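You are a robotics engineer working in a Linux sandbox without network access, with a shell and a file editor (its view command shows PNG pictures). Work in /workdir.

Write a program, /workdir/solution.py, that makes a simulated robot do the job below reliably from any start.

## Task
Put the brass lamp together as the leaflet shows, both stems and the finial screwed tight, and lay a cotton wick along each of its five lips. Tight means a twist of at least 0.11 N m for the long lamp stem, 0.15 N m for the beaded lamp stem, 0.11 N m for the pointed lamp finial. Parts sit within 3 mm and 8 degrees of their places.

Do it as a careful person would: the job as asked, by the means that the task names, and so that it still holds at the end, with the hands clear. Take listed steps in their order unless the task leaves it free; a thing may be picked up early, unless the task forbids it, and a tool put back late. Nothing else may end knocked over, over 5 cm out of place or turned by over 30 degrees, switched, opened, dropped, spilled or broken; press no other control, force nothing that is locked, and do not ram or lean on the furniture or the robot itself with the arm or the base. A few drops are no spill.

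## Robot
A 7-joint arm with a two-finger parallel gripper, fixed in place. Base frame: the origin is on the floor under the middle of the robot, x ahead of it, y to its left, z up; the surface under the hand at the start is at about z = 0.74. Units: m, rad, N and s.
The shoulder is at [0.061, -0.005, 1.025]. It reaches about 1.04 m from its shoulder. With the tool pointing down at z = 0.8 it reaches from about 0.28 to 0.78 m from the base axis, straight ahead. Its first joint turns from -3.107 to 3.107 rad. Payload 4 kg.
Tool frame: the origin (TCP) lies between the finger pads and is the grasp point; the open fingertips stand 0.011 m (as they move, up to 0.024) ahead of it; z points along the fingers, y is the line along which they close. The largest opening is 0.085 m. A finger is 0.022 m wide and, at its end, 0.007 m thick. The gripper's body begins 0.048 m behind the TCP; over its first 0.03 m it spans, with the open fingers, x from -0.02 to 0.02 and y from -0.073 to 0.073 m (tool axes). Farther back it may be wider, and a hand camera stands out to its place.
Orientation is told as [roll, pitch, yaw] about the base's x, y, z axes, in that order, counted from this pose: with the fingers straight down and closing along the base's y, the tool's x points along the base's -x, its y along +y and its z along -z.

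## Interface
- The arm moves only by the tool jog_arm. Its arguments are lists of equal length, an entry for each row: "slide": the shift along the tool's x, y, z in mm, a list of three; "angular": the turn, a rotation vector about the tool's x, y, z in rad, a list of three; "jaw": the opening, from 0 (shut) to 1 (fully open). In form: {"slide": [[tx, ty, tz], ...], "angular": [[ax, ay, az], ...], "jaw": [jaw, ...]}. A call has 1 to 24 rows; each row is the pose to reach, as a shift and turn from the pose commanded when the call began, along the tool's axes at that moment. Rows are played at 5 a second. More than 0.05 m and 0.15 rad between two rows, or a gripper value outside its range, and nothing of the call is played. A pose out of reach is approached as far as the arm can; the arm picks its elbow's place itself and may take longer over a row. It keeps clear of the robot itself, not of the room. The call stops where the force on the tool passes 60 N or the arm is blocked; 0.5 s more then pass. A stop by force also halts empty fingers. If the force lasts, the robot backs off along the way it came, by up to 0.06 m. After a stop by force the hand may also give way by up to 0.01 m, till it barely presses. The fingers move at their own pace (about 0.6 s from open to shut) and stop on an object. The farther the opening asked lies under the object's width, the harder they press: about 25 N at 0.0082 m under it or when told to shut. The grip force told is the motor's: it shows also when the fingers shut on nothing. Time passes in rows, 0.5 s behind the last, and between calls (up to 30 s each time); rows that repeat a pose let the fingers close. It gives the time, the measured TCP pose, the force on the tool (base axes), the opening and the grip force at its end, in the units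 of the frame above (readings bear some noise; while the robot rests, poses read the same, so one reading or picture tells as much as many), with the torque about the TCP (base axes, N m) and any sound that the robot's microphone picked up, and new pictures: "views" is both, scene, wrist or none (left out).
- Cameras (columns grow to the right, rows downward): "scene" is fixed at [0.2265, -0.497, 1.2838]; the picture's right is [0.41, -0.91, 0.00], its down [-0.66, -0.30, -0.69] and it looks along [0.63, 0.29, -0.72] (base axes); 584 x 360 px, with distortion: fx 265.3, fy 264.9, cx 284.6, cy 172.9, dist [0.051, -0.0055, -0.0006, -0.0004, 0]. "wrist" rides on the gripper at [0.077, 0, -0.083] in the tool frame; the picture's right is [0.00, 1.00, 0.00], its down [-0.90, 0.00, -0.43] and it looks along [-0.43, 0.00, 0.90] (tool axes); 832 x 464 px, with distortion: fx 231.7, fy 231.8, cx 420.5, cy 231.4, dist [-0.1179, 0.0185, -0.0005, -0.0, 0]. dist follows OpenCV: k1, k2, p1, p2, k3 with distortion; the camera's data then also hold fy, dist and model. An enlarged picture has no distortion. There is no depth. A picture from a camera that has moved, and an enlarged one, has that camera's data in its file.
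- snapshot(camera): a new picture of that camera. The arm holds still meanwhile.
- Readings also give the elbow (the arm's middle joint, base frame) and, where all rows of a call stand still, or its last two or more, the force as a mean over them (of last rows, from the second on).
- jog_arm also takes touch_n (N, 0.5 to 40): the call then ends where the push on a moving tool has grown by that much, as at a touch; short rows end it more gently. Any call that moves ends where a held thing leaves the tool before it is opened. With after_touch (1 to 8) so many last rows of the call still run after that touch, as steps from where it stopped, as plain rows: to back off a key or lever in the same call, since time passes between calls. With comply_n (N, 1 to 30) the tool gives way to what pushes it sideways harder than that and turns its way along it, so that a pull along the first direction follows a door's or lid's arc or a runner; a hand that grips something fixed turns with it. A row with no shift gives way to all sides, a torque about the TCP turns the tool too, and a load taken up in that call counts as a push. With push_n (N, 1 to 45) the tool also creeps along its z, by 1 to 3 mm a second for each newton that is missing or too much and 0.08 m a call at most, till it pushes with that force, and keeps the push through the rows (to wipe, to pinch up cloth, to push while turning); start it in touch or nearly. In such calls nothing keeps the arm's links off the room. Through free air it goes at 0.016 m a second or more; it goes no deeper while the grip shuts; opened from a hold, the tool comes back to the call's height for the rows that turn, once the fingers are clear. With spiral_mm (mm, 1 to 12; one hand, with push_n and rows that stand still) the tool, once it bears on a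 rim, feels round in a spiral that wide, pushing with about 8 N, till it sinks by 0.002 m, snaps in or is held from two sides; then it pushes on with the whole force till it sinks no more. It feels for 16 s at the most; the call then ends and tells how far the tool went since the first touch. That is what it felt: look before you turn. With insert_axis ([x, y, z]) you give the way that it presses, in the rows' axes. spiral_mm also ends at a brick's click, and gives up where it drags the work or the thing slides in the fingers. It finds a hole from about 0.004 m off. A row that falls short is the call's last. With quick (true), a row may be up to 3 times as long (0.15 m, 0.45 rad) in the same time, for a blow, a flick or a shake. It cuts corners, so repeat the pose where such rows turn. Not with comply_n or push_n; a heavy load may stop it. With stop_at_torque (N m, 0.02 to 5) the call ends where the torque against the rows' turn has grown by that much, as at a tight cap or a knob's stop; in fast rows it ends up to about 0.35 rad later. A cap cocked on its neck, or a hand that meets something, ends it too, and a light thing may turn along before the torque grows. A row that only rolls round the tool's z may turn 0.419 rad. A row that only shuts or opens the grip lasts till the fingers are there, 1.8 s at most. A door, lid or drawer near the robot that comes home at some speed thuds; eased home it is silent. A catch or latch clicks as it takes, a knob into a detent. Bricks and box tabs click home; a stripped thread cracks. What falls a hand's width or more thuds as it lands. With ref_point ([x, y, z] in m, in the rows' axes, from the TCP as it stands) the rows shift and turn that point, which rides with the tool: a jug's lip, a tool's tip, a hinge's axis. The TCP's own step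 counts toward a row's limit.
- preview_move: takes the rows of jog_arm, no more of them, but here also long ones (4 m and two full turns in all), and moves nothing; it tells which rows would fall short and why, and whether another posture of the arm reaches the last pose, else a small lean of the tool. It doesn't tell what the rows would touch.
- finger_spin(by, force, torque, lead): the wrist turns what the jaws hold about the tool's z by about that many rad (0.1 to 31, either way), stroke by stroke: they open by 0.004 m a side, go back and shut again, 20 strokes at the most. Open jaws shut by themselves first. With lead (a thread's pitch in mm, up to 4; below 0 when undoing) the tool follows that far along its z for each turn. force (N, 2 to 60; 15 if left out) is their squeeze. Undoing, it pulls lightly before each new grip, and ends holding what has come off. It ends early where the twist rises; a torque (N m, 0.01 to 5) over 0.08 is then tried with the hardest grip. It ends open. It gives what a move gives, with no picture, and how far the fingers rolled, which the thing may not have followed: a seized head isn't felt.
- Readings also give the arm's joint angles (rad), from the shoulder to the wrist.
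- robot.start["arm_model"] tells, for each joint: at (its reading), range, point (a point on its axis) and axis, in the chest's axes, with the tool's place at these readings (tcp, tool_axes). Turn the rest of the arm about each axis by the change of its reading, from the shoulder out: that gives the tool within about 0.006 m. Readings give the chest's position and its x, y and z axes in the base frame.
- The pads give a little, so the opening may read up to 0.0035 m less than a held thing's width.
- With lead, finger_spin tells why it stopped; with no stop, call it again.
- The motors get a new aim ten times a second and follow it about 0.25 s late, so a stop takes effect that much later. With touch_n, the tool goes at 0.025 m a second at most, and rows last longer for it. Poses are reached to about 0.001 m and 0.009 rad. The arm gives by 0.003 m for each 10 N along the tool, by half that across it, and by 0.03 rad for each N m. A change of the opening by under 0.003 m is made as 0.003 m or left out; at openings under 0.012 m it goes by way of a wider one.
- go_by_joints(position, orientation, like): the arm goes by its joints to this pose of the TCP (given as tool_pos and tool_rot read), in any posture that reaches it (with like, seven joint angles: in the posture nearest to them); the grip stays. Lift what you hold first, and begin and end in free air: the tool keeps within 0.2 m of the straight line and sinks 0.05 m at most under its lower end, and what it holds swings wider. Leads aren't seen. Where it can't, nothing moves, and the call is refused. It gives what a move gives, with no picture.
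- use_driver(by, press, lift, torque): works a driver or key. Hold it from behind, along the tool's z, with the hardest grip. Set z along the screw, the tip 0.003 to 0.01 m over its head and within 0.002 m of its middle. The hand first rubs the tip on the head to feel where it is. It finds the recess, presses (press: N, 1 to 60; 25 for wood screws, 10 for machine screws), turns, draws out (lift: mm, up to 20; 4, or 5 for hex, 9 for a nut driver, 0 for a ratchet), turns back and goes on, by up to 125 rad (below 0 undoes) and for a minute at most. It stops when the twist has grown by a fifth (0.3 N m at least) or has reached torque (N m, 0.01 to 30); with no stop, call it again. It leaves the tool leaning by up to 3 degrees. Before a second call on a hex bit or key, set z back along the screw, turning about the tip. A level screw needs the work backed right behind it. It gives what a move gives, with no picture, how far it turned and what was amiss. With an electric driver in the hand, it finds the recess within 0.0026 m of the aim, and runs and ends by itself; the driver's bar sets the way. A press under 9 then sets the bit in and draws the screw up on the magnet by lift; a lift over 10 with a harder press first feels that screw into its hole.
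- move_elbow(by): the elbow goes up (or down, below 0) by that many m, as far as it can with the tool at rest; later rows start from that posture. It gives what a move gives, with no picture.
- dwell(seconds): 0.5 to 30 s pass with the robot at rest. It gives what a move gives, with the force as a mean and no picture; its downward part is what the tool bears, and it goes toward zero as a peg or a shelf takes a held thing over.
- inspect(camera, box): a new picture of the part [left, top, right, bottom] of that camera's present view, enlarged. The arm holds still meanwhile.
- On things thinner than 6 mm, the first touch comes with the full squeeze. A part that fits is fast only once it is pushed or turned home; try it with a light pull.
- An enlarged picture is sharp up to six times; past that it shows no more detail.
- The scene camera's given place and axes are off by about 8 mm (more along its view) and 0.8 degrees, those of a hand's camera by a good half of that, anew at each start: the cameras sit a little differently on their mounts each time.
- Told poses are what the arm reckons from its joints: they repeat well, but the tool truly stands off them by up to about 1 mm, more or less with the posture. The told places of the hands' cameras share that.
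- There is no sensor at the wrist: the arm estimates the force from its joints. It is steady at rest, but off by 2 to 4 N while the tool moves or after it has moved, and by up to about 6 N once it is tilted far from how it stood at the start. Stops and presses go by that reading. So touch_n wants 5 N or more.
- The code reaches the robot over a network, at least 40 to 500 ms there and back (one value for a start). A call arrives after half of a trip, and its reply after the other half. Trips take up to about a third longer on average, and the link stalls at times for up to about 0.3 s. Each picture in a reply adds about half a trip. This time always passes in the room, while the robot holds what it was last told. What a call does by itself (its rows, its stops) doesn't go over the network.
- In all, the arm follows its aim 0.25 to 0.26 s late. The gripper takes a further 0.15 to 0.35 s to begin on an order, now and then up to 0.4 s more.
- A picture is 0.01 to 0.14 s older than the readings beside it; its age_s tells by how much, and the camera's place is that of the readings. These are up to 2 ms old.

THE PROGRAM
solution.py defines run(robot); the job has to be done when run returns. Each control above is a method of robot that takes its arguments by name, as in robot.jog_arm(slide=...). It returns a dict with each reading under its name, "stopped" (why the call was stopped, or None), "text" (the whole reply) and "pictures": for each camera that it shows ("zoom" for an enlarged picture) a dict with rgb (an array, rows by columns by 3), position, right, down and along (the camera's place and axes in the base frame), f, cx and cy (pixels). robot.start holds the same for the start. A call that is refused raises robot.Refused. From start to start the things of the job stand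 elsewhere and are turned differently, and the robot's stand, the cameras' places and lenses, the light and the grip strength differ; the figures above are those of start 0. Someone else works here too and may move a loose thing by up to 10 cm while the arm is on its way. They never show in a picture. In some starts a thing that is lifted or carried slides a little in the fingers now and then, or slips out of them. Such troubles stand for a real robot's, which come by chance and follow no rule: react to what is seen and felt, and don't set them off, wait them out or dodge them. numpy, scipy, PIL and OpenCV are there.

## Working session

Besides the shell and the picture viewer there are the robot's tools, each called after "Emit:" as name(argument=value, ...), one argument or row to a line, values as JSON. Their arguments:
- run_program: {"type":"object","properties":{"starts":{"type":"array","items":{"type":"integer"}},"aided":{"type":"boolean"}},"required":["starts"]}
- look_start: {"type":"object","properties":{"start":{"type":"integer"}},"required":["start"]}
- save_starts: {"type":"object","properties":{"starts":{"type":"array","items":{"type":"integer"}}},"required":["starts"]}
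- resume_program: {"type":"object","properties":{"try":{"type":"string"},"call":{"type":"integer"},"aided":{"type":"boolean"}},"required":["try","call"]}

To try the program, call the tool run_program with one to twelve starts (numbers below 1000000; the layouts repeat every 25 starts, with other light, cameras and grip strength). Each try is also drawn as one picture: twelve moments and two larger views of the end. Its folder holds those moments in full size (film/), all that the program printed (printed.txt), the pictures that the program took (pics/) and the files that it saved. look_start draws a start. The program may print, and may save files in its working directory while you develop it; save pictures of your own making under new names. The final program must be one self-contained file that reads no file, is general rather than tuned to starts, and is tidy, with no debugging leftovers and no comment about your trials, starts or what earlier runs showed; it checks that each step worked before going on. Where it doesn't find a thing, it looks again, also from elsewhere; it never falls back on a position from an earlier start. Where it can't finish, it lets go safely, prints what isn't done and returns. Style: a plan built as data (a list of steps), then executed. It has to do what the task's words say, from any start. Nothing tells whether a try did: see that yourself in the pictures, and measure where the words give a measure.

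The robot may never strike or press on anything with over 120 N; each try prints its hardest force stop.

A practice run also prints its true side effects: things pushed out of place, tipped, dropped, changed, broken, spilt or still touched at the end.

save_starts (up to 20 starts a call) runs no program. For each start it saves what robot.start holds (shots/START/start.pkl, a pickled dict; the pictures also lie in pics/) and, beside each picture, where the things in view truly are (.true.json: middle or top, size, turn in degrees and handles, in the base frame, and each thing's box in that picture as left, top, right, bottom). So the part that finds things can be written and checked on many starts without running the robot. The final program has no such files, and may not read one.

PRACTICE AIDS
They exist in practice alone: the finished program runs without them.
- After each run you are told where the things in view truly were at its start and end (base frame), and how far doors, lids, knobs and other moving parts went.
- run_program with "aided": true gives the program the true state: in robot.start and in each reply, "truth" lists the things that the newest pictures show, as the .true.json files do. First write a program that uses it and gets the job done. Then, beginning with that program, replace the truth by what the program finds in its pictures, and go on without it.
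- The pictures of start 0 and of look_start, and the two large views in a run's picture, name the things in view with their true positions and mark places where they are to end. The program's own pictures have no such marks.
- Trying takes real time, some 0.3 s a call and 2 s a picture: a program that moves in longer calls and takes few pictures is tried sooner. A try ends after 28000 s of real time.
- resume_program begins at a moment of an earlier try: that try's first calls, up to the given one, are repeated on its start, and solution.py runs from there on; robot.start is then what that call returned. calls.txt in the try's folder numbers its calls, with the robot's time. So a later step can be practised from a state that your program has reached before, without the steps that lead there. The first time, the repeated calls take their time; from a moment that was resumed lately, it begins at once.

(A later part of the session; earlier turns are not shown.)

```bash
cd /workdir; sed -n 420,620p dev/p3_job.py; cat dev/p2_arm.py
```

```text
            self.put_on(name)
            sits = self.on_stud(name)
        if sits is not None and part.thread:
            self.tighten(name, np.clip(sits.p[2], 0, part.thread), twist_needed)
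            sits = self.on_stud(name)
        if sits is None or abs(sits.p[2]) > 2.2 * MM or sits.tilt > 0.08:
            raise Trouble(f'the {name} is not seen on its seat')
        member = self.shapes.pop(name), upright(part.seat * UP, sits.yaw - self.places['lamp'].yaw)
        self.shapes['lamp'] = Stack(self.shapes['lamp'].members + [member])

    def away(self, name):
        """Whether the thing is known to be somewhere else than on the lamp."""
        return name in self.places and np.linalg.norm(flat(self.places[name].p - self.place_of('lamp').p)) > 20 * MM

    # ---- wicks

    def wicks(self):
        """The names of the wicks that are not yet laid."""
        return [name for name, shape in self.shapes.items() if shape is WICK and name not in self.laid.values()]

    def wick_grip(self, name, end, pitch, roll):
        """The hand that pinches the wick, its camera on the side of that end; a fingertip corner dips between the rails."""
        pose = self.places[name]
        along, middle = pose.axis * end, pose.apply(WICK.middle)
        across = unit(np.cross(along, UP))
        on_rails = abs(middle[2] - self.table - RACK_HEIGHT) < 3 * MM and abs(along[2]) < 0.1
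        corner = [7.5 * MM, 0, 2.5 * MM + on_rails * min(17 * pitch, 3) * MM]
        frame = Pose(middle, np.c_[along, across, np.cross(along, across)] @ turn([roll, 0, 0]))
        return frame @ Pose(corner, turn([0, -pitch, 0])) @ Pose([-11 * MM, 0, -finger_reach(5 * MM)])

    def lip(self, number):
        """The frame of a lip's wick: its middle, with x outward along it. Lip 0 points away from the robot."""
        bowl = self.place_of('lamp') @ next(pose for shape, pose in self.shapes['lamp'].members if shape is BOWL)
        farthest = self.arm.bearing(bowl.p) + wrap(bowl.yaw - self.arm.bearing(bowl.p), BOWL.period)
        return upright(bowl.p, farthest + BOWL.period * number) @ Pose(LIP_MIDDLE, turn([0, -LIP_SLOPE, 0]))

    def over_lip(self, number, hold):
        """The hand that holds the wick in line with the lip, its fingertips just clear of the bowl's rim."""
        lip, along = self.lip(number), hold.axis * np.sign(hold.axis[0])
        R = lip.R @ np.diag([1, -1, -1]) @ turn_onto(along, np.array([1.0, 0, 0]))
        hand = Pose(lip.p - R @ hold.apply(WICK.middle), R)
        tip = hand.apply([11 * MM, 0, finger_reach(5 * MM)])
        return hand.shifted(UP * (self.table + PARTS['bowl'].seat + 18 * MM - tip[2]))

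    def ease_down(self, hand, point=(0, 0, 0)):
        """Comes down the last few millimetres to the pose, and stops short where the fingertips touch."""
        arm = self.arm
        arm.settle(hand.shifted(7 * MM * UP), point)
        if arm.feel(-7 * MM * UP, 6, pace=1.5 * MM):
            arm.move(arm.hand.shifted(0.5 * MM * UP))

    def take_wick(self, number):
        arm, opening = self.arm, 16 * MM
        if not any(name in self.places for name in self.wicks()):
            self.survey(*self.wicks(), enough=any)
        loose = [name for name in self.wicks() if name in self.places]
        judge = self.judge(opening, *loose)

        def cost(choice):
            name, _, pitch, roll = choice
            hand = self.wick_grip(*choice)
            laying = self.over_lip(number, hand.inverse() @ self.places[name]).shifted(20 * MM * UP)
            return (judge(hand) + arm.strain(laying) + abs(pitch - LIP_SLOPE) + 4 * abs(roll)
                    - 10 * np.linalg.norm(flat(self.places[name].p)))

        name, end, pitch, roll = min(itertools.product(loose, (1, -1), np.arange(0.1, 0.56, 0.07), np.arange(-4, 5) * 0.04), key=cost)
        outward = self.places[name].axis * end

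        def hand():
            return self.wick_grip(name, np.sign(self.places[name].axis @ outward), pitch, roll)

        self.measure(name, hand, 28 * MM * UP, opening)
        arm.feel_to(hand().shifted(7 * MM * UP), pace=5 * MM)
        self.ease_down(hand())
        self.close_on(name, 5.5 * MM, 2.5 * MM)
        centred = turn_onto(UP, unit(self.hold.axis * [1, 0, 1]))
        self.hold = Pose(self.hold.apply(WICK.middle) * [1, 0, 1] - centred @ WICK.middle, centred)

    def check_wick_hold(self):
        """Measures, against the bowl, how far along the held wick sits in the fingers."""
        arm, pose = self.arm, self.arm.hand @ self.hold
        view = arm.zoom(box_round(WICK, pose, 10 * MM))
        found = fit([view], WICK, pose, [4 * MM, 0.5 * MM, 1 * MM, 0.0, 0.05, 0.02], 3 * MM, axes=arm.hand.R)
        return arm.hand.inverse() @ found.pose

    def put_in_lip(self, number):
        """Brings the held wick in from the side, clear of the finial, and lets it go just over the lip."""
        arm, hand, name = self.arm, self.over_lip(number, self.hold), self.held
        outward = unit(flat(self.lip(number).R[:, 0]))
        aside = min((side * 50 * MM * np.cross(UP, outward) for side in (1, -1)), key=lambda shift: arm.stretch(hand.shifted(shift)))
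        self.travel(arm.drawn_in(hand.shifted(aside + 85 * MM * UP)))
        self.sight_lamp()
        hand = self.over_lip(number, self.hold)
        near = hand.shifted(6 * MM * outward + 18 * MM * UP)
        arm.go(arm.drawn_in(near.shifted(aside + 10 * MM * UP)), near, hand.shifted(7 * MM * UP), pace=0.02)
        self.sight_lamp()
        self.check_wick_hold()
        self.ease_down(self.over_lip(number, self.hold), self.hold.apply(WICK.middle))
        self.let_go(6.5 * MM)
        del self.places[name]
        arm.go(near, opening=0.06)

    def in_lip(self, number):
        """Looks at the lip; gives the pose of the wick that lies along it, in the lip's frame, or None."""
        arm, lip = self.arm, self.lip(number)
        self.travel(arm.drawn_in(hand_pose(lip.p + 115 * MM * UP, lip.yaw + np.pi)), 0.06)
        self.sight_lamp()
        lip = self.lip(number)
        pose = lip @ Pose([-WICK.height / 2, 0, 0], turn([0, np.pi / 2, 0]))
        view = arm.zoom(box_round(WICK, pose, 15 * MM))
        starts = (overlap(view, WICK, nudged(pose, np.r_[0, 0, 0, swing * UP], WICK.middle), 10 * MM)[1] for swing in (0, 0.12, -0.12))
        found = best_of(fit([view], WICK, start, [4 * MM, 4 * MM, 0.5 * MM, 0, 0.02, 0.1], axes=lip.R) for start in starts)
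        return lip.inverse() @ found.pose if believed(view, WICK, found) else None

    def shift_wick(self, number, lies):
        """Pinches the outer end of a wick that lies amiss in its lip, and draws it to its place."""
        arm, lip = self.arm, self.lip(number)
        along = lip.R @ lies.axis
        end = (lip @ lies).apply(40.5 * MM * UP)
        tips = flat(end + 11 * MM * along) + (self.table + PARTS['bowl'].seat + 15 * MM) * UP
        hand = hand_pose(tips + finger_reach(5 * MM) * UP, np.arctan2(along[1], along[0]) + np.pi)
        arm.go(hand.shifted(30 * MM * UP), pace=0.02)
        arm.go(hand.shifted(10 * MM * UP), opening=12 * MM, pace=0.01)
        self.ease_down(hand)
        arm.jaws(0)
        placed = lip @ Pose(-WICK.height / 2 * np.array([1, 0, 0]), turn_onto(lies.axis, np.array([1.0, 0, 0])) @ lies.R)
        goal = placed @ (lip @ lies).inverse() @ arm.hand
        for pose in (arm.hand.shifted(0.5 * MM * UP), hand_pose(flat(goal.p) + (arm.hand.p[2] + 0.7 * MM) * UP, lip.yaw + np.pi)):
            arm.move(pose, pace=2 * MM)
        arm.jaws(12 * MM)
        arm.go(hand.shifted(20 * MM * UP), pace=0.01)
        arm.jaws(0.06)

    def lay_wick(self, number):
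        """Lays a wick along the lip, unless one lies there already; gives its pose in the lip's frame."""
        self.places.pop(self.laid.pop(number, None), None)
        lies = None if all(name in self.places for name in self.wicks()) else self.in_lip(number)
        if lies is None:
            self.take_wick(number)
            self.put_in_lip(number)
            lies = self.in_lip(number)
        while lies and amiss(lies) and lies.apply(WICK.middle)[0] > -2.5 * MM and self.shifts.count(number) < 3:
            self.shifts.append(number)
            self.shift_wick(number, lies)
            lies = self.in_lip(number)
        if lies is None:
            raise Trouble('the wick is not seen in the lip')
        self.laid[number] = next(name for name in self.wicks() if name not in self.places)
        self.places[self.laid[number]] = self.lip(number) @ lies
        return lies

    def look_over(self):
        """Sees once more that every wick lies in its place, and takes the hand away."""
        off = sum(amiss(self.lay_wick(number)) for number in range(5))
        self.travel(hand_pose([0.4, self.places['lamp'].p[1], self.table + 0.36], np.pi))
        if off:
            raise Trouble(f'{off} of the wicks lie off their places')


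PLAN = [
    ('find the parts', Job.look_around, ()),
    ('calibrate the camera', Job.calibrate_camera, ()),
    ('screw the long stem onto the foot', Job.fit_part, ('long stem', 0.11)),
    ('slide the ring on', Job.fit_part, ('ring',)),
    ('screw the beaded stem on', Job.fit_part, ('beaded stem', 0.15)),
    ('slide the dish on', Job.fit_part, ('dish',)),
    ('slide the bowl on', Job.fit_part, ('bowl',)),
    ('screw the finial on', Job.fit_part, ('finial', 0.11)),
    *((f'lay a wick along lip {k + 1}', Job.lay_wick, (lip,)) for k, lip in enumerate((2, 3, 1, 4, 0))),
    ('see that every wick lies in its place', Job.look_over, ()),
]
ATTEMPTS = 10


def attempt(job, step, *arguments):
    """Runs the step; gives what went wrong, or None."""
    try:
        step(job, *arguments)
    except (Trouble, job.robot.Refused) as trouble:
        return trouble


def run(robot):
    job = Job(robot)
    for k, (text, step, arguments) in enumerate(PLAN):
        for left in reversed(range(ATTEMPTS)):
            trouble = attempt(job, step, *arguments)
            if trouble is None:
                break
            print(f'{text}: {trouble}')
            any(attempt(job, Job.recover, left % 2) is None for _ in range(3))
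        else:
            print('Not done: ' + '; '.join(text for text, _, _ in PLAN[k:]))
            return


# ---------------------------------------------------------------- the arm

FULL_OPENING = 0.085
UPPER_ARM, FOREARM, WRIST_LENGTH = 0.42, 0.314, 0.31
WRIST_REACH = 0.715


class Trouble(Exception):
    """A step did not come out as it should."""


def hand_pose(position, yaw, lean=(0.0, 0.0, 0.0)):
    """The tool with its fingers down; at yaw 0 its camera is on the side of -x."""
    return Pose(position, turn(lean) @ turn(yaw * UP) @ FINGERS_DOWN)


def yaw_and_lean(hand):
    lean = turn_onto(-UP, hand.axis)
    return Pose(hand.p, lean.T @ hand.R @ FINGERS_DOWN).yaw, turn_vector(lean)


class Arm:
    """Moves the tool to poses in the base frame and takes the hand camera's pictures."""

    def __init__(self, robot):
        self.robot = robot
        self.mount = Pose([0, 0, 0])
        self.shoulder = np.add(robot.start['chest position'], robot.start['arm_model']['point'][1])
        self.note(robot.start)
        self.aim, self.opening = self.hand, min(self.width, FULL_OPENING)
        self.lens = View(robot.start['pictures']['wrist'])
        self.bracket = self.hand.inverse() @ self.lens.told
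        pixels = self.lens.colours[::4, ::4].reshape(-1, 3)
        plain = pixels[(pixels.min(1) > 0.75 * pixels.max(1)) & (pixels.min(1) > 30)]
        self.grey = np.median(plain / plain[:, 1:2], axis=0) if len(plain) else np.ones(3)

    def note(self, reply):
        self.reply = reply
        self.hand = Pose(reply['tool_pos'], Rotation.from_euler('xyz', reply['tool_rot']).as_matrix() @ FINGERS_DOWN)
        self.width, self.force = reply['width'], np.array(reply.get('mean force', reply['wrist_force']))
        return reply

    def bearing(self, position):
        return np.arctan2(*(position - self.shoulder)[1::-1])

    def wrist_angle(self, hand):
        """About where the last joint stands at this pose."""
        return wrap(yaw_and_lean(hand)[0] - self.bearing(hand.p) - np.pi)

    def stretch(self, hand):
        return np.linalg.norm(hand.p - WRIST_LENGTH * hand.axis - self.shoulder)

    def strain(self, hand):
        """A cost that grows where the arm is near its full stretch, its wrist straight or its last joint at a limit."""
        to_wrist, length = unit(hand.p - WRIST_LENGTH * hand.axis - self.shoulder), self.stretch(hand)
        droop = np.arccos(np.clip((length ** 2 + FOREARM ** 2 - UPPER_ARM ** 2) / (2 * length * FOREARM), -1, 1))
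        under_forearm = turn(unit(np.cross(UP, to_wrist)) * (droop + np.pi / 2)) @ to_wrist
        return (300 * max(length - WRIST_REACH, 0) + 10 * max(0.25 - hand.axis @ under_forearm, 0)
                + 5 * max(abs(self.wrist_angle(hand)) - 2.5, 0))

    def drawn_in(self, hand):
        """The pose, brought as much nearer to the robot as the arm's length makes it necessary."""
        for _ in range(100):
            if self.stretch(hand) <= WRIST_REACH:
                break
            hand = hand.shifted(-3 * MM * heading(self.bearing(hand.p)))
        return hand

    def play(self, poses, **options):
        """Runs through the poses; tells whether a touch or a stop ended that early."""
        while poses:
            rows, poses = poses[:21], poses[21:]
            steps = [self.aim.inverse() @ pose for pose in rows]
            reply = self.note(self.robot.jog_arm(
                slide=[(step.p / MM).tolist() for step in steps],
                angular=[turn_vector(step.R).tolist() for step in steps],
                jaw=[self.opening / FULL_OPENING] * len(rows), views='none', **options))
            if reply['stopped'] or 'out of reach' in reply['text']:
                self.aim = self.hand
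                return True
            self.aim = rows[-1]
        return False

    def line(self, start, goal, pace, wrist):
        """Poses from start, where the last joint is at wrist, straight to goal, easing in and out."""
        (yaw, lean), (_, goal_lean) = yaw_and_lean(start), yaw_and_lean(goal)
        here = wrist + wrap(self.wrist_angle(start) - wrist)
        swing = self.wrist_angle(goal) - here + self.bearing(goal.p) - self.bearing(start.p)
        if abs(wrap(swing)) < 0.3 and abs(here + wrap(swing)) < 3.5:
            swing = wrap(swing)
        rows = max(np.linalg.norm(goal.p - start.p) / pace, np.hypot(swing, np.linalg.norm(goal_lean - lean)) / 0.125)
        speeds = np.array([1.0] if rows <= 0.5 else [0.5] + [1.0] * int(np.ceil(rows - 1)) + [0.5])
        poses = [hand_pose(start.p + s * (goal.p - start.p), yaw + s * swing, lean + s * (goal_lean - lean))
                 for s in np.cumsum(speeds) / speeds.sum()]
        return poses, here + swing - self.bearing(goal.p) + self.bearing(start.p)

    def move(self, *goals, pace=0.04, opening=None, rest=3, **options):
        """Goes straight from goal to goal; tells whether it was stopped on the way."""
        self.opening = self.opening if opening is None else opening
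        poses, start, wrist = [], self.aim, self.reply['joint angles'][6]
        for goal in goals:
            part, wrist = self.line(start, goal, pace, wrist)
            poses, start = poses + part, goal
        return self.play(poses + poses[-1:] * rest, **options)

    def go(self, *goals, **options):
        """A move through free air; it also takes up half of what the arm stands off its aim."""
        off = self.aim.inverse() @ self.hand
        self.aim = self.aim @ Pose(off.p / 2, turn(turn_vector(off.R) / 2))
        if self.move(*goals, **options):
            raise Trouble(self.reply['stopped'] or 'a pose is out of reach')

    def settle(self, goal, point=(0, 0, 0)):
        """Goes to a near goal until the point (tool frame) is as close to its place as the arm can bring it."""
        for tolerance in np.array([0.3, 0.4, 0.5, 0.6, 0.7]) * MM:
            if (np.linalg.norm(self.hand.apply(point) - goal.apply(point)) < tolerance
                    and np.linalg.norm(turn_vector(self.hand.R @ goal.R.T)) < 0.012):
                break
            self.go(goal, pace=0.02)

    def feel(self, shift, force, pace=2 * MM):
        """Shifts the tool until it touches something; tells whether it did."""
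        return self.move(self.aim.shifted(shift), pace=pace, rest=0, touch_n=force)

    def feel_to(self, goal, beyond=0.0, force=6, pace=2 * MM):
        """Feels its way to the goal or a little beyond; a touch well before it has to be felt again, more firmly."""
        way = unit(goal.p - self.aim.p)
        for push in (force, force + 4):
            touched = self.feel(way * ((goal.p - self.aim.p) @ way + beyond), push, pace)
            if not touched or (goal.p - self.hand.p) @ way < 2.5 * MM:
                return True
        return False

    def jaws(self, opening):
        self.opening = opening
        self.play([self.aim] * 4)

    def view(self, picture):
        """The picture, placed by the tool's reading so that what it shows lies in the tool's own reckoning."""
        view = View(picture, self.hand, self.width, self.grey)
        view.told.p = self.hand.p + view.told.R @ self.bracket.R.T @ self.bracket.p
        view.camera = view.told @ self.mount
        return view

    def look(self):
        return self.view(self.robot.snapshot(camera='wrist')['pictures']['wrist'])

    def zoom(self, points):
        """An enlarged picture that takes in the points."""
        frame = self.lens
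        frame.camera = self.hand @ self.bracket @ self.mount
        pixels = frame.project(points)
        low, high = pixels.min(0), pixels.max(0)
        half = frame.size * np.clip(np.max((high - low + 16) / frame.size), 1 / 6, 0.7) / 2
        middle = np.clip((low + high) / 2, half, frame.size - half)
        box = [int(v) for v in np.r_[middle - half, middle + half]]
        view = self.view(self.robot.inspect(camera='wrist', box=box)['pictures']['zoom'])
        view.distance = view.camera.p[2] - points[:, 2].mean()
        return view
```

```bash
cd /workdir; cat dev/p1_vision.py; cat dev/p1b_parts.py | cut -c1-260
```

```text
import copy
import itertools
from collections import namedtuple

import cv2
import numpy as np
from scipy.ndimage import gaussian_filter1d
from scipy.spatial import ConvexHull, cKDTree
from scipy.spatial.transform import Rotation

MM = 0.001
UP = np.array([0.0, 0.0, 1.0])
TABLE = 0.74
FINGERS_DOWN = np.diag([-1.0, 1.0, -1.0])


# ---------------------------------------------------------------- geometry

def turn(vector):
    return cv2.Rodrigues(np.asarray(vector, float))[0]


def turn_vector(matrix):
    return Rotation.from_matrix(matrix).as_rotvec()


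def unit(v):
    return v / np.maximum(np.linalg.norm(v, axis=-1, keepdims=True), 1e-12)


def turn_onto(a, b):
    """The smallest rotation that takes direction a to direction b."""
    cross = np.cross(a, b)
    if np.linalg.norm(cross) < 1e-9 and a @ b < 0:
        return turn(np.pi * unit(np.cross(a, [0.6, 0.8, 0.0])))
    return turn(unit(cross) * np.arctan2(np.linalg.norm(cross), a @ b))


def wrap(angle, period=2 * np.pi):
    return (angle + period / 2) % period - period / 2


def heading(angle):
    return np.array([np.cos(angle), np.sin(angle), 0.0])


def flat(v):
    return np.array([v[0], v[1], 0.0])


def crossing(eye, point, other_eye, other_point):
    """Where the ray from the eye through the point comes nearest to the other ray."""
    shares = np.linalg.lstsq(np.c_[point - eye, other_eye - other_point], other_eye - eye, rcond=None)[0]
    return eye + shares[0] * (point - eye)


class Pose:
    def __init__(self, p, R=None):
        self.p = np.array(p, float)
        self.R = np.eye(3) if R is None else np.array(R, float)

    def __matmul__(self, other):
        return Pose(self.p + self.R @ other.p, self.R @ other.R)

    def inverse(self):
        return Pose(-self.R.T @ self.p, self.R.T)

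    def apply(self, points):
        return np.asarray(points) @ self.R.T + self.p

    def shifted(self, shift):
        return Pose(self.p + shift, self.R)

    @property
    def axis(self):
        return self.R[:, 2]

    @property
    def tilt(self):
        return np.arccos(np.clip(self.R[2, 2], -1, 1))

    @property
    def yaw(self):
        return np.arctan2(self.R[1, 0], self.R[0, 0])


def finger_reach(width):
    """How far the fingertips stand ahead of the TCP at this opening."""
    link = 57.15 * MM
    return 24 * MM - link + np.sqrt(link ** 2 - (width / 2 - 6 * MM) ** 2)


# ---------------------------------------------------------------- shapes

class Turned:
    """A turned body: (radius, height) in mm from its underside outward and up, with its sharp creases."""
    CELL = 0.2 * MM
    period = 0.0

    def __init__(self, profile, creases=(), colour='brass'):
        self.profile = np.array(profile, float) * MM
        self.creases, self.colour = set(creases), colour
        self.radius, self.height = self.profile.max(0)
        solid = np.zeros((int(self.height / self.CELL) + 3, int(self.radius / self.CELL) + 3), np.uint8)
        cv2.fillPoly(solid, [np.round(self.profile / self.CELL).astype(np.int32)], 1)
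        self.solid = cv2.erode(solid, np.ones((5, 5), np.uint8))
        self.middle = UP * self.CELL * np.average(np.arange(len(solid)), weights=solid @ np.arange(solid.shape[1]))
        a = np.linspace(0, 2 * np.pi, 20, endpoint=False)
        rings = [np.c_[r * np.cos(a), r * np.sin(a), np.full(len(a), z)] for r, z in self.profile]
        self.patches = [np.vstack(pair) for pair in zip(rings, rings[1:])]

    def stances(self):
        """The poses in which the body can rest on the plane z = 0, with its middle over the origin."""
        section = np.vstack([self.profile, self.profile * [-1, 1]])
        hull = ConvexHull(section)
        for (a, b), (out, up, level) in zip(section[hull.simplices], hull.equations):
            share = (self.middle[::2] - a) @ (b - a) / ((b - a) @ (b - a))
            if out > -1e-6 and up < 0.9 and 0 < share < 1 and np.linalg.norm(b - a) > 6 * MM:
                R = turn_onto(np.array([out, 0, up]), -UP)
                pose = Pose(-flat(R @ self.middle) - level * UP, R)
                count = 1 if abs(out) < 1e-6 else 24
                yield from (Pose([0, 0, 0], turn(UP * 2 * np.pi * k / count)) @ pose for k in range(count))

    def hides(self, points, eye):
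        """Which points (body frame) the body covers from the eye."""
        ray = unit(eye - points)
        steps = np.arange(1 * MM, np.hypot(2 * self.radius, self.height), 1 * MM)
        nearest = -np.sum((points - [0, 0, self.height / 2]) * ray, 1)
        begin = np.maximum(nearest - np.hypot(self.radius, self.height / 2), 0)
        q = points[:, None] + ray[:, None] * (begin[:, None] + steps)[..., None]
        i = np.round(q[..., 2] / self.CELL).astype(int)
        j = np.round(np.hypot(q[..., 0], q[..., 1]) / self.CELL).astype(int)
        within = (i >= 0) & (i < self.solid.shape[0]) & (j < self.solid.shape[1])
        return (self.solid[i * within, j * within] * within).any(1)

    def contour(self, eye):
        """Points and tangents (body frame) of the edges that show from the eye."""
        rz, reach, side = self.profile, np.hypot(eye[0], eye[1]), np.arctan2(eye[1], eye[0])
        along = np.diff(rz, axis=0)
        normal = unit(np.c_[along[:, 1], -along[:, 0]])
        points, tangents = [], []

        def facing(k, angles):
            return normal[k, 0] * (reach * np.cos(angles - side) - rz[k, 0]) + normal[k, 1] * (eye[2] - rz[k, 1]) > 0

        for k in range(1, len(rz) - 1):
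            r, z = rz[k]
            if r < 2.5 * MM or along[k - 1, 0] * along[k, 1] - along[k - 1, 1] * along[k, 0] <= 0:
                continue
            angles = np.linspace(0, 2 * np.pi, int(16 + r / (0.45 * MM)), endpoint=False)
            below, above = facing(k - 1, angles), facing(k, angles)
            a = angles[below | above if k in self.creases else below != above]
            points.append(np.c_[r * np.cos(a), r * np.sin(a), np.full(len(a), z)])
            tangents.append(np.c_[-np.sin(a), np.cos(a), np.zeros(len(a))])
        for k in range(len(along)):
            count = int(np.linalg.norm(along[k]) / (1.8 * MM))
            if count == 0 or normal[k, 0] < 0.1:
                continue
            cosine = (normal[k, 0] * rz[k, 0] - normal[k, 1] * (eye[2] - rz[k, 1])) / (normal[k, 0] * reach + 1e-12)
            if abs(cosine) > 0.98:
                continue
            r, z = (rz[k] + along[k] * (np.arange(count)[:, None] + 0.5) / count).T
            for a in side + np.arccos(cosine) * np.array([-1, 1]):
                points.append(np.c_[r * np.cos(a), r * np.sin(a), z])
                tangents.append(np.tile(unit(along[k, 0] * heading(a) + along[k, 1] * UP), (count, 1)))
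        points, tangents = np.vstack(points), np.vstack(tangents)
        shown = ~self.hides(points, eye)
        return points[shown], tangents[shown]


class Star:
    """A lipped bowl round a turned hub; its rim is (degrees from a lip, radius, height) in mm, a lip along x."""
    colour = 'brass'
    period = 2 * np.pi / 5

    def __init__(self, rim, hub):
        self.table, self.hub = np.array(rim, float).T * [[np.pi / 180], [MM], [MM]], hub
        self.rim = self.rim_at(np.linspace(0, 2 * np.pi, 240, endpoint=False))
        self.radius, self.height, self.middle = self.table[1].max(), hub.height, hub.middle
        corners = self.rim[::4]
        self.patches = hub.patches + [np.array([[0, 0, 0], a, b]) for a, b in zip(corners, np.roll(corners, 1, 0))]

    def rim_at(self, angles):
        r, z = (np.interp(np.abs(wrap(angles, self.period)), self.table[0], row) for row in self.table[1:])
        return np.c_[r * np.cos(angles), r * np.sin(angles), z]

    def stances(self):
        return (Pose([0, 0, 0], turn(UP * self.period * k / 12)) for k in range(12))

    def hides(self, points, eye):
        rise = eye[2] - points[:, 2]
        share = (self.rim[:, 2].mean() - points[:, 2]) / np.where(np.abs(rise) < 1e-6, 1e-6, rise)
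        x, y, _ = (points + (eye - points) * share[:, None]).T
        covered = np.hypot(x, y) < np.hypot(*self.rim_at(np.arctan2(y, x)).T[:2]) + 2 * MM
        return self.hub.hides(points, eye) | (covered & (share > 0) & (share < 1) & ((points[:, 2] < 1 * MM) | (rise < 0)))

    def contour(self, eye):
        points, tangents = self.hub.contour(eye)
        shown, clear = ~self.hides(points, eye), ~self.hub.hides(self.rim, eye)
        along = unit(np.roll(self.rim, -1, 0) - np.roll(self.rim, 1, 0))
        return np.vstack([points[shown], self.rim[clear]]), np.vstack([tangents[shown], along[clear]])


class Stack:
    """Shapes, each at its pose, that stand as one thing."""
    colour = 'brass'

    def __init__(self, members):
        self.members = list(members)
        self.period = max(shape.period for shape, _ in self.members)
        self.patches = [pose.apply(patch) for shape, pose in self.members for patch in shape.patches]
        self.radius = max(shape.radius for shape, _ in self.members)
        self.height = np.vstack(self.patches)[:, 2].max()
        self.middle = UP * self.height / 2

    def stances(self):
        count = 12 if self.period else 1
        return (Pose([0, 0, 0], turn(UP * self.period * k / count)) for k in range(count))

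    def hides(self, points, eye):
        return screened(points, eye, self.members)

    def contour(self, eye):
        points, tangents = [], []
        for k, (shape, pose) in enumerate(self.members):
            p, t = shape.contour(pose.inverse().apply(eye))
            shown = ~screened(pose.apply(p), eye, self.members[:k] + self.members[k + 1:])
            points.append(pose.apply(p[shown]))
            tangents.append(t[shown] @ pose.R.T)
        return np.vstack(points), np.vstack(tangents)


def screened(points, eye, screens):
    """Which points are covered from the eye by any of the (shape, pose) screens."""
    covered = np.zeros(len(points), bool)
    for shape, pose in screens:
        back = pose.inverse()
        covered |= shape.hides(back.apply(points), back.apply(eye))
    return covered


# ---------------------------------------------------------------- pictures

class View:
    """A picture with its camera; hand and width tell where the fingers are, grey what the colour cast is."""

    def __init__(self, picture, hand=None, width=0.085, grey=(1, 1, 1)):
        u, _, vt = np.linalg.svd(np.c_[picture['right'], picture['down'], picture['along']])
        self.camera = self.told = Pose(picture['position'], u @ vt)
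        self.hand, self.width = hand, width
        self.distance = max(self.camera.p[2] - TABLE, 0.1)
        self.focal = np.array([picture['f'], picture.get('fy', picture['f'])])
        self.centre = np.array([picture['cx'], picture['cy']])
        self.dist = np.array(picture.get('dist', np.zeros(5)), float)
        self.rgb = picture['rgb']
        self.size = np.array(self.rgb.shape[1::-1])
        self.colours = cv2.GaussianBlur((self.rgb / np.array(grey)).astype(np.float32), (0, 0), 0.7)
        self.maps = {}
        r, g, b = cv2.split(self.colours)
        self.channels = cv2.merge([0.2 * (r + g + b), g - b, r - g])
        self.grain = 1.0 + np.median(np.linalg.norm(self.channels[::4, 1::4] - self.channels[::4, ::4][:, :len(self.channels[0, 1::4])], axis=2))

    def project(self, points):
        q = (np.asarray(points) - self.camera.p) @ self.camera.R
        depth = np.maximum(q[..., 2], 1e-3)
        x, y = q[..., 0] / depth, q[..., 1] / depth
        k1, k2, p1, p2, _ = self.dist
        r2 = np.minimum(x * x + y * y, 9.0)
        gain = 1 + k1 * r2 + k2 * r2 * r2
        return np.stack([x * gain + 2 * p1 * x * y + p2 * (r2 + 2 * x * x),
                         y * gain + p1 * (r2 + 2 * y * y) + 2 * p2 * x * y], -1) * self.focal + self.centre

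    def on_plane(self, pixels, z):
        """Where the pixels' rays meet the level z."""
        K = np.array([[self.focal[0], 0, self.centre[0]], [0, self.focal[1], self.centre[1]], [0, 0, 1]])
        xy = cv2.undistortPointsIter(np.asarray(pixels, float).reshape(-1, 1, 2), K, self.dist, None, None, (3, 30, 1e-6))
        rays = np.c_[xy[:, 0], np.ones(len(xy))] @ self.camera.R.T
        return self.camera.p + rays * (z - self.camera.p[2]) / np.minimum(rays[:, 2:], -1e-3)

    def scale(self, point):
        """Pixels per metre near the point."""
        return self.focal[0] / np.linalg.norm(point - self.camera.p)

    def shows(self, points, margin=4):
        """Which points lie in the picture and are not behind the gripper."""
        pixels = self.project(points)
        shown = np.all((pixels > margin) & (pixels < self.size - margin), axis=-1)
        shown &= (points - self.camera.p) @ self.camera.axis > 0.02
        if self.hand is not None:
            to_hand = self.hand.inverse()
            q, eye, tip = to_hand.apply(points), to_hand.apply(self.camera.p), finger_reach(self.width)
            for x in (12 * MM, 0.0, -12 * MM):
                share = (eye[0] - x) / np.maximum(eye[0] - q[:, 0], 1e-6)
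                _, y, z = (eye + (q - eye) * share[:, None]).T
                beyond = np.abs(y) - self.width / 2
                finger = (z < tip + 1.5 * MM) & (beyond > -0.4 * MM) & (beyond < 9 * MM + 0.9 * (tip - z))
                gap = np.interp(z, [-50 * MM, tip - 42 * MM], [5 * MM, self.width / 2 + 2 * MM])
                knuckle = (z < tip - 42 * MM) & (np.abs(y) > gap) & (np.abs(y) < 0.08)
                shown &= ~((share < 1) & (finger | knuckle))
        return shown

    def likeness(self, colour):
        """How much each pixel looks like brass or like a strip of cotton, from 0 to 1."""
        if colour not in self.maps:
            r, g, b = cv2.split(self.colours)
            yellow = (g - b) / (g + 10)
            if colour == 'brass':
                hue = (g - b) / (np.maximum(r - b, 0) + 10)
                glare = 0.6 * (np.minimum(r, g) > 240)
                like = np.maximum.reduce([(yellow - 0.3) / 0.2, (hue - 0.55) / 0.15 * (yellow > 0.15), glare])
            else:
                pale = np.minimum(r, b)
                size = min(5 + 2 * int(12 * MM * self.focal[0] / self.distance), 151)
                ground = cv2.medianBlur(np.minimum(pale, 255).astype(np.uint8), size)
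                like = np.minimum(((pale - ground) / (pale + 25) - 0.08) / 0.12, (0.33 - np.abs(r - b) / (r + 10)) / 0.12)
            self.maps[colour] = np.clip(like, 0, 1).astype(np.float32)
        return self.maps[colour]

    def slopes(self, pixels, normals, span, colour):
        """Strength of the colour change across each edge point, every half pixel within the span."""
        channels = self.channels if colour == 'brass' else np.float32(25 * self.grain) * self.likeness(colour)
        steps = np.arange(-span - 1, span + 1.01, 0.5)
        sideways = np.c_[-normals[:, 1], normals[:, 0]]
        total = 0
        for aside in (-1.5, 0.0, 1.5):
            q = (pixels[:, None] + sideways[:, None] * aside + normals[:, None] * steps[:, None]).astype(np.float32)
            total = total + np.atleast_3d(cv2.remap(channels, q, None, cv2.INTER_LINEAR, borderMode=cv2.BORDER_REPLICATE))
        return steps[1:-1], np.linalg.norm(total[:, 2:] - total[:, :-2], axis=2) / 3

    def edges(self, pixels, normals, span, colour='brass'):
        """For each point the distance along its normal to the likeliest edge, and a weight from 0 to 1."""
        steps, slope = self.slopes(pixels, normals, span, colour)
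        inner = slope[:, 1:-1]
        peaks = (inner >= slope[:, 2:]) & (inner > slope[:, :-2])
        merit = np.sqrt(inner) * np.exp(-0.5 * (steps[1:-1] / (0.6 * span)) ** 2) * peaks
        best, rows = merit.argmax(1) + 1, np.arange(len(pixels))
        before, at, after = slope[rows, best - 1], slope[rows, best], slope[rows, best + 1]
        offset = steps[best] + np.clip(0.25 * (before - after) / np.minimum(before - 2 * at + after, -1e-6), -0.5, 0.5)
        return offset, np.clip(at / self.grain - 1, 0, 2) / 2 * peaks.any(1)


# ---------------------------------------------------------------- fitting shapes to pictures

def outline(view, shape, pose, screens=()):
    """The shape's edge points (body frame) that the view can show, with their pixels and normals."""
    points, tangents = shape.contour(pose.inverse().apply(view.camera.p))
    world = pose.apply(points)
    shown = view.shows(world) & ~screened(world, view.camera.p, screens)
    points, tangents = points[shown], tangents[shown]
    pixels = view.project(pose.apply(points))
    along = unit(view.project(pose.apply(points + 0.2 * MM * tangents)) - pixels)
    return points, pixels, np.c_[along[:, 1], -along[:, 0]]


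def nudged(pose, change, pivot):
    """The pose shifted by change[:3] and turned by change[3:] about its pivot (body frame)."""
    R = turn(change[3:]) @ pose.R
    return Pose(pose.apply(pivot) + change[:3] - R @ pivot, R)


def solve_step(slopes, misses, weights, offset, spread, softness):
    """A robust Gauss-Newton step; offset is the way gone from the prior, spread its standard deviation."""
    step, prior = np.zeros(len(spread)), 1 / np.maximum(spread, 1e-7) ** 2
    for _ in range(5):
        w = weights / (1 + ((misses - slopes @ step) / softness) ** 2) ** 2 / (4 + softness ** 2)
        step = np.linalg.solve(slopes.T @ (slopes * w[:, None]) + np.diag(prior), slopes.T @ (w * misses) - prior * offset)
    return step


Fit = namedtuple('Fit', 'pose quality count')
FAIR, SURE = 0.5, 0.75


def fit(views, shape, pose, spread, search=2 * MM, screens=(), pivot=None, axes=np.eye(3)):
    """Draws the shape's edges onto those of the views. Quality is the share of them that is found there.

    Spread tells how far the pose may shift along the axes and turn about them, round the pivot."""
    pivot = shape.middle if pivot is None else pivot
    spread, change, basis = np.array(spread, float), np.zeros(6), np.kron(np.eye(2), axes)
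    scale = views[0].scale(pose.p)
    finest = max(1.5, (0.35 * MM if shape.colour == 'brass' else 1.2 * MM) * scale)
    widest = max(finest, search * scale)
    for span in [widest] + [s for s in widest * 0.6 ** np.arange(8) if s > finest] + [finest] * 2:
        slopes, misses, weights = [], [], []
        now = nudged(pose, basis @ change, pivot)
        for view in views:
            points, pixels, normals = outline(view, shape, now, screens)
            if len(points) < 8:
                continue
            miss, weight = view.edges(pixels, normals, span, shape.colour)
            moved = [view.project(nudged(pose, basis @ (change + 1e-5 * e), pivot).apply(points)) for e in np.eye(6)]
            slopes.append(np.array([np.sum((m - pixels) * normals, 1) for m in moved]).T / 1e-5)
            misses.append(miss)
            weights.append(weight)
        if not slopes:
            return Fit(pose, 0.0, 0)
        slopes, misses, weights = np.vstack(slopes), np.concatenate(misses), np.concatenate(weights)
        step = solve_step(slopes, misses, weights, change, spread, span / 2)
        change += step
    found = weights * (np.abs(misses - slopes @ step) < 0.5 * finest)
    return Fit(nudged(pose, basis @ change, pivot), found.sum() / max(len(found), 40), len(found))


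def best_of(fits, enough=SURE):
    """The best of the fits, which are worked out only until one is plainly right."""
    best = None
    for one in fits:
        best = one if best is None or one.quality > best.quality else best
        if best.quality > enough:
            break
    return best


def calibrate(views, shape, pose, mount):
    """The camera's true place on its mount, from views of one upright thing, and that thing's fit in each."""
    spread = np.array([10 * MM] * 3 + [0.02] * 3 + [20 * MM] * 3)
    change = np.zeros(9)

    def state(c):
        return mount @ Pose(c[:3], turn(c[3:6])), pose.shifted(c[6:])

    seen = []
    for view, own in views:
        points, pixels, normals = outline(view, shape, own)
        miss, weight = view.edges(pixels, normals, 2.0)
        seen.append((copy.copy(view), points @ own.R.T, pixels + normals * miss[:, None], normals, weight))

    def misses(c):
        trial_mount, trial_pose = state(c)
        out = []
        for view, points, pixels, normals, _ in seen:
            view.camera = view.told @ trial_mount
            out.append(np.sum((pixels - view.project(points + trial_pose.p)) * normals, 1))
        return np.concatenate(out)

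    weights = np.concatenate([s[4] for s in seen])
    for softness in (30, 10, 3, 1.5, 1, 1):
        miss = misses(change)
        slopes = np.array([miss - misses(change + 1e-5 * e) for e in np.eye(9)]).T / 1e-5
        change += solve_step(slopes, miss, weights, change, spread, softness)
    return state(change)


def silhouette(view, shape, pose, zoom, margin):
    """The shape's filled picture at that zoom, and the view's pixel at its corner."""
    polygons = [view.project(pose.apply(patch)) * zoom for patch in shape.patches]
    corner = np.floor(np.vstack(polygons).min(0)) - margin
    size = np.minimum(np.vstack(polygons).max(0) - corner + margin + 2, 900).astype(int)
    mask = np.zeros(size[::-1], np.uint8)
    for polygon in polygons:
        cv2.fillConvexPoly(mask, cv2.convexHull(np.round((polygon - corner) * 16).astype(np.int32)), 1, cv2.LINE_8, 4)
    return mask, corner


def overlap(view, shape, pose, reach):
    """Slides the shape's silhouette over the picture's colours; gives the best score (1 at most) and pose."""
    middle = pose.apply(shape.middle)
    zoom = min(2.0, np.clip(45 / shape.radius, 700, 1800) / view.scale(middle))
    band, slack = (int(np.ceil(d * zoom * view.scale(middle))) for d in (4 * MM, reach))
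    inside, corner = silhouette(view, shape, pose, zoom, band)
    around = cv2.dilate(inside, cv2.getStructuringElement(cv2.MORPH_ELLIPSE, (2 * band + 1,) * 2)) - inside
    template = (inside / max(inside.sum(), 1) - around / max(around.sum(), 1)).astype(np.float32)
    size = tuple(int(n) + 2 * slack for n in inside.shape[::-1])
    region = cv2.warpAffine(view.likeness(shape.colour), np.c_[np.eye(2) * zoom, slack - corner], size, borderValue=0.4)
    _, score, _, best = cv2.minMaxLoc(cv2.matchTemplate(region, template, cv2.TM_CCORR))
    moved = view.on_plane(view.project(middle) + (np.array(best) - slack) / zoom, middle[2])[0]
    return score, pose.shifted(moved - middle)


def blobs(view, colour, level):
    """Points at that level for each patch of the colour that is of a size with the lamp's parts."""
    mask = (view.likeness(colour) > 0.5).astype(np.uint8)
    if colour == 'brass':
        mask = cv2.morphologyEx(cv2.morphologyEx(mask, cv2.MORPH_CLOSE, np.ones((3, 3))), cv2.MORPH_OPEN, np.ones((3, 3)))
    count, labels = cv2.connectedComponents(mask)
    for label in np.flatnonzero(np.bincount(labels.ravel(), minlength=count)[1:] >= 15) + 1:
        pixels = np.argwhere(labels == label)[:, ::-1]
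        points = view.on_plane(pixels[::1 + len(pixels) // 300], level)
        width, length = sorted(cv2.minAreaRect(points[:, :2].astype(np.float32))[1])
        sized = 15 * MM < width and length < 0.4 if colour == 'brass' else width < 14 * MM and 30 * MM < length < 60 * MM
        if sized and view.shows(points).mean() > 0.6:
            yield points


def levelled(views, shape, found, screens=()):
    """The fit made plumb, if it nearly is and the pictures bear that out."""
    if found.pose.tilt > 0.05:
        return found
    start = nudged(found.pose, np.r_[0, 0, 0, turn_vector(turn_onto(found.pose.axis, UP))], shape.middle)
    plumb = fit(views, shape, start, [4 * MM] * 3 + [0, 0, 0.2], 1 * MM, screens)
    return plumb if plumb.quality > found.quality - 0.08 else found


def locate(view, shape, pose, reach, screens=()):
    """The fit of a thing that rests somewhere within reach of the pose, level or askew."""
    def starts():
        slid = overlap(view, shape, overlap(view, shape, pose, reach)[1], 3 * MM)[1]
        yield from (slid, pose)
        for rise in (4 * MM, -4 * MM):
            yield overlap(view, shape, slid.shifted(rise * UP), 8 * MM)[1]
        if shape.radius > shape.height:
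            for angle in np.arange(8) * np.pi / 4:
                yield overlap(view, shape, nudged(slid, np.r_[4 * MM * UP, 0.25 * heading(angle)], shape.middle), 6 * MM)[1]

    return levelled([view], shape, best_of(fit([view], shape, start, [4 * MM] * 3 + [0.1, 0.1, 0.2], 2.5 * MM, screens)
                                           for start in starts()), screens)


def guesses(view, shape, points):
    """The shape's likeliest stances on the patch of colour at these points, with their scores, best first."""
    pixel, reach = view.project(points.mean(0)), np.ptp(points, axis=0).max() / 2 + 5 * MM
    ground, best = points[0, 2] - (3 * MM if shape.colour == 'cotton' else 11 * MM), {}
    for stance in shape.stances():
        pose = stance.shifted(flat(view.on_plane(pixel, ground + stance.apply(shape.middle)[2])[0]) + ground * UP)
        score, pose = overlap(view, shape, pose, min(reach, 0.08))
        kind = round(stance.tilt, 2)
        best[kind] = max(best.get(kind, (-1, None)), (score, pose), key=lambda guess: guess[0])
    return sorted((overlap(view, shape, pose, 4 * MM) for _, pose in best.values()), key=lambda guess: -guess[0])


def twist(view, shape, pose):
    """How plainly the cord's strands show along it: the share of its shading that repeats at their spacing."""
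    along = np.arange(3 * MM, shape.height - 3 * MM, 0.4 * MM)
    pixels = view.project(pose.apply(along[:, None] * UP)).astype(np.float32)
    shade = np.log(cv2.remap(view.colours, pixels[None], None, cv2.INTER_LINEAR)[0].sum(1) + 20)
    shade -= gaussian_filter1d(shade, 6)
    waves = np.exp(2j * np.pi * along / (np.arange(5.5, 7.0, 0.1)[:, None] * MM))
    return 2 * np.max(np.abs(waves @ shade / len(along))) ** 2 / (shade.var() + 0.01 ** 2)


def believed(view, shape, found):
    return found.quality > FAIR and (shape.colour == 'brass' or twist(view, shape, found.pose) > 0.28)


# ---------------------------------------------------------------- the lamp

FOOT = Turned([(0, 0), (63.6, 0), (63.7, 5.4), (57.9, 7.3), (56.7, 11.2), (40, 19), (24, 27), (17.5, 35), (19.6, 36.3),
               (19.6, 42), (3.9, 42), (3.9, 48.5), (2.9, 49.6), (0, 49.6)], [9])
LONG_STEM = Turned([(0, 0), (16.9, 0), (16.9, 10.7), (11, 14.4), (14.9, 24), (14.9, 40), (9.8, 55.5), (14.9, 60),
                    (14.9, 67.8), (3.9, 68), (3.9, 90.2), (3, 91.5), (0, 91.5)], [2, 8])
RING = Turned([(4.5, 0), (14, 0), (26.1, 2), (28, 4), (28, 12), (26.1, 14), (12, 16), (4.5, 16), (4.5, 0)], [4, 7])
BEADED_STEM = Turned([(0, 0), (14.9, 0), (14.9, 10.8), (10, 14.5), (13.1, 18.6), (9, 23.5), (13.1, 28.7), (9, 34),
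                      (13.1, 38.9), (9, 44), (13.9, 48.8), (13.9, 55.8), (3.9, 56), (3.9, 106.2), (3, 107.5),
                      (0, 107.5)], [2, 11])
DISH = Turned([(4.5, 0), (25, 0), (36, 3), (40.1, 8.9), (34, 5), (11.5, 3), (11.5, 18), (4.5, 18), (4.5, 0)], [6, 7])
BOWL = Star([(0, 62.1, 13.5), (2, 61.9, 13.5), (3, 61.7, 13.7), (4, 60.6, 14.3), (5, 59.3, 15.1), (6, 58.1, 15.9),
             (8, 55.6, 16.9), (10, 52.9, 16.9), (12, 50.5, 17), (15, 47.5, 17.2), (18, 45.9, 17.2), (22, 44.2, 17.1),
             (26, 42.8, 17.1), (31, 42, 17.2), (36, 41.6, 17.2)],
            Turned([(4.5, 0), (11.5, 0), (11.5, 6), (11.5, 26), (4.5, 26), (4.5, 0)], [3, 4]))
FINIAL = Turned([(0, 0), (12.9, 0), (12.9, 10.8), (8.2, 14.3), (13.4, 22), (13.4, 31), (6.6, 43.9), (8, 48.2),
                 (3.9, 54), (0.9, 66), (0, 66)], [2])
WICK = Turned([(0, 0), (2.6, 0), (2.6, 47), (0, 47)], [], 'cotton')
```

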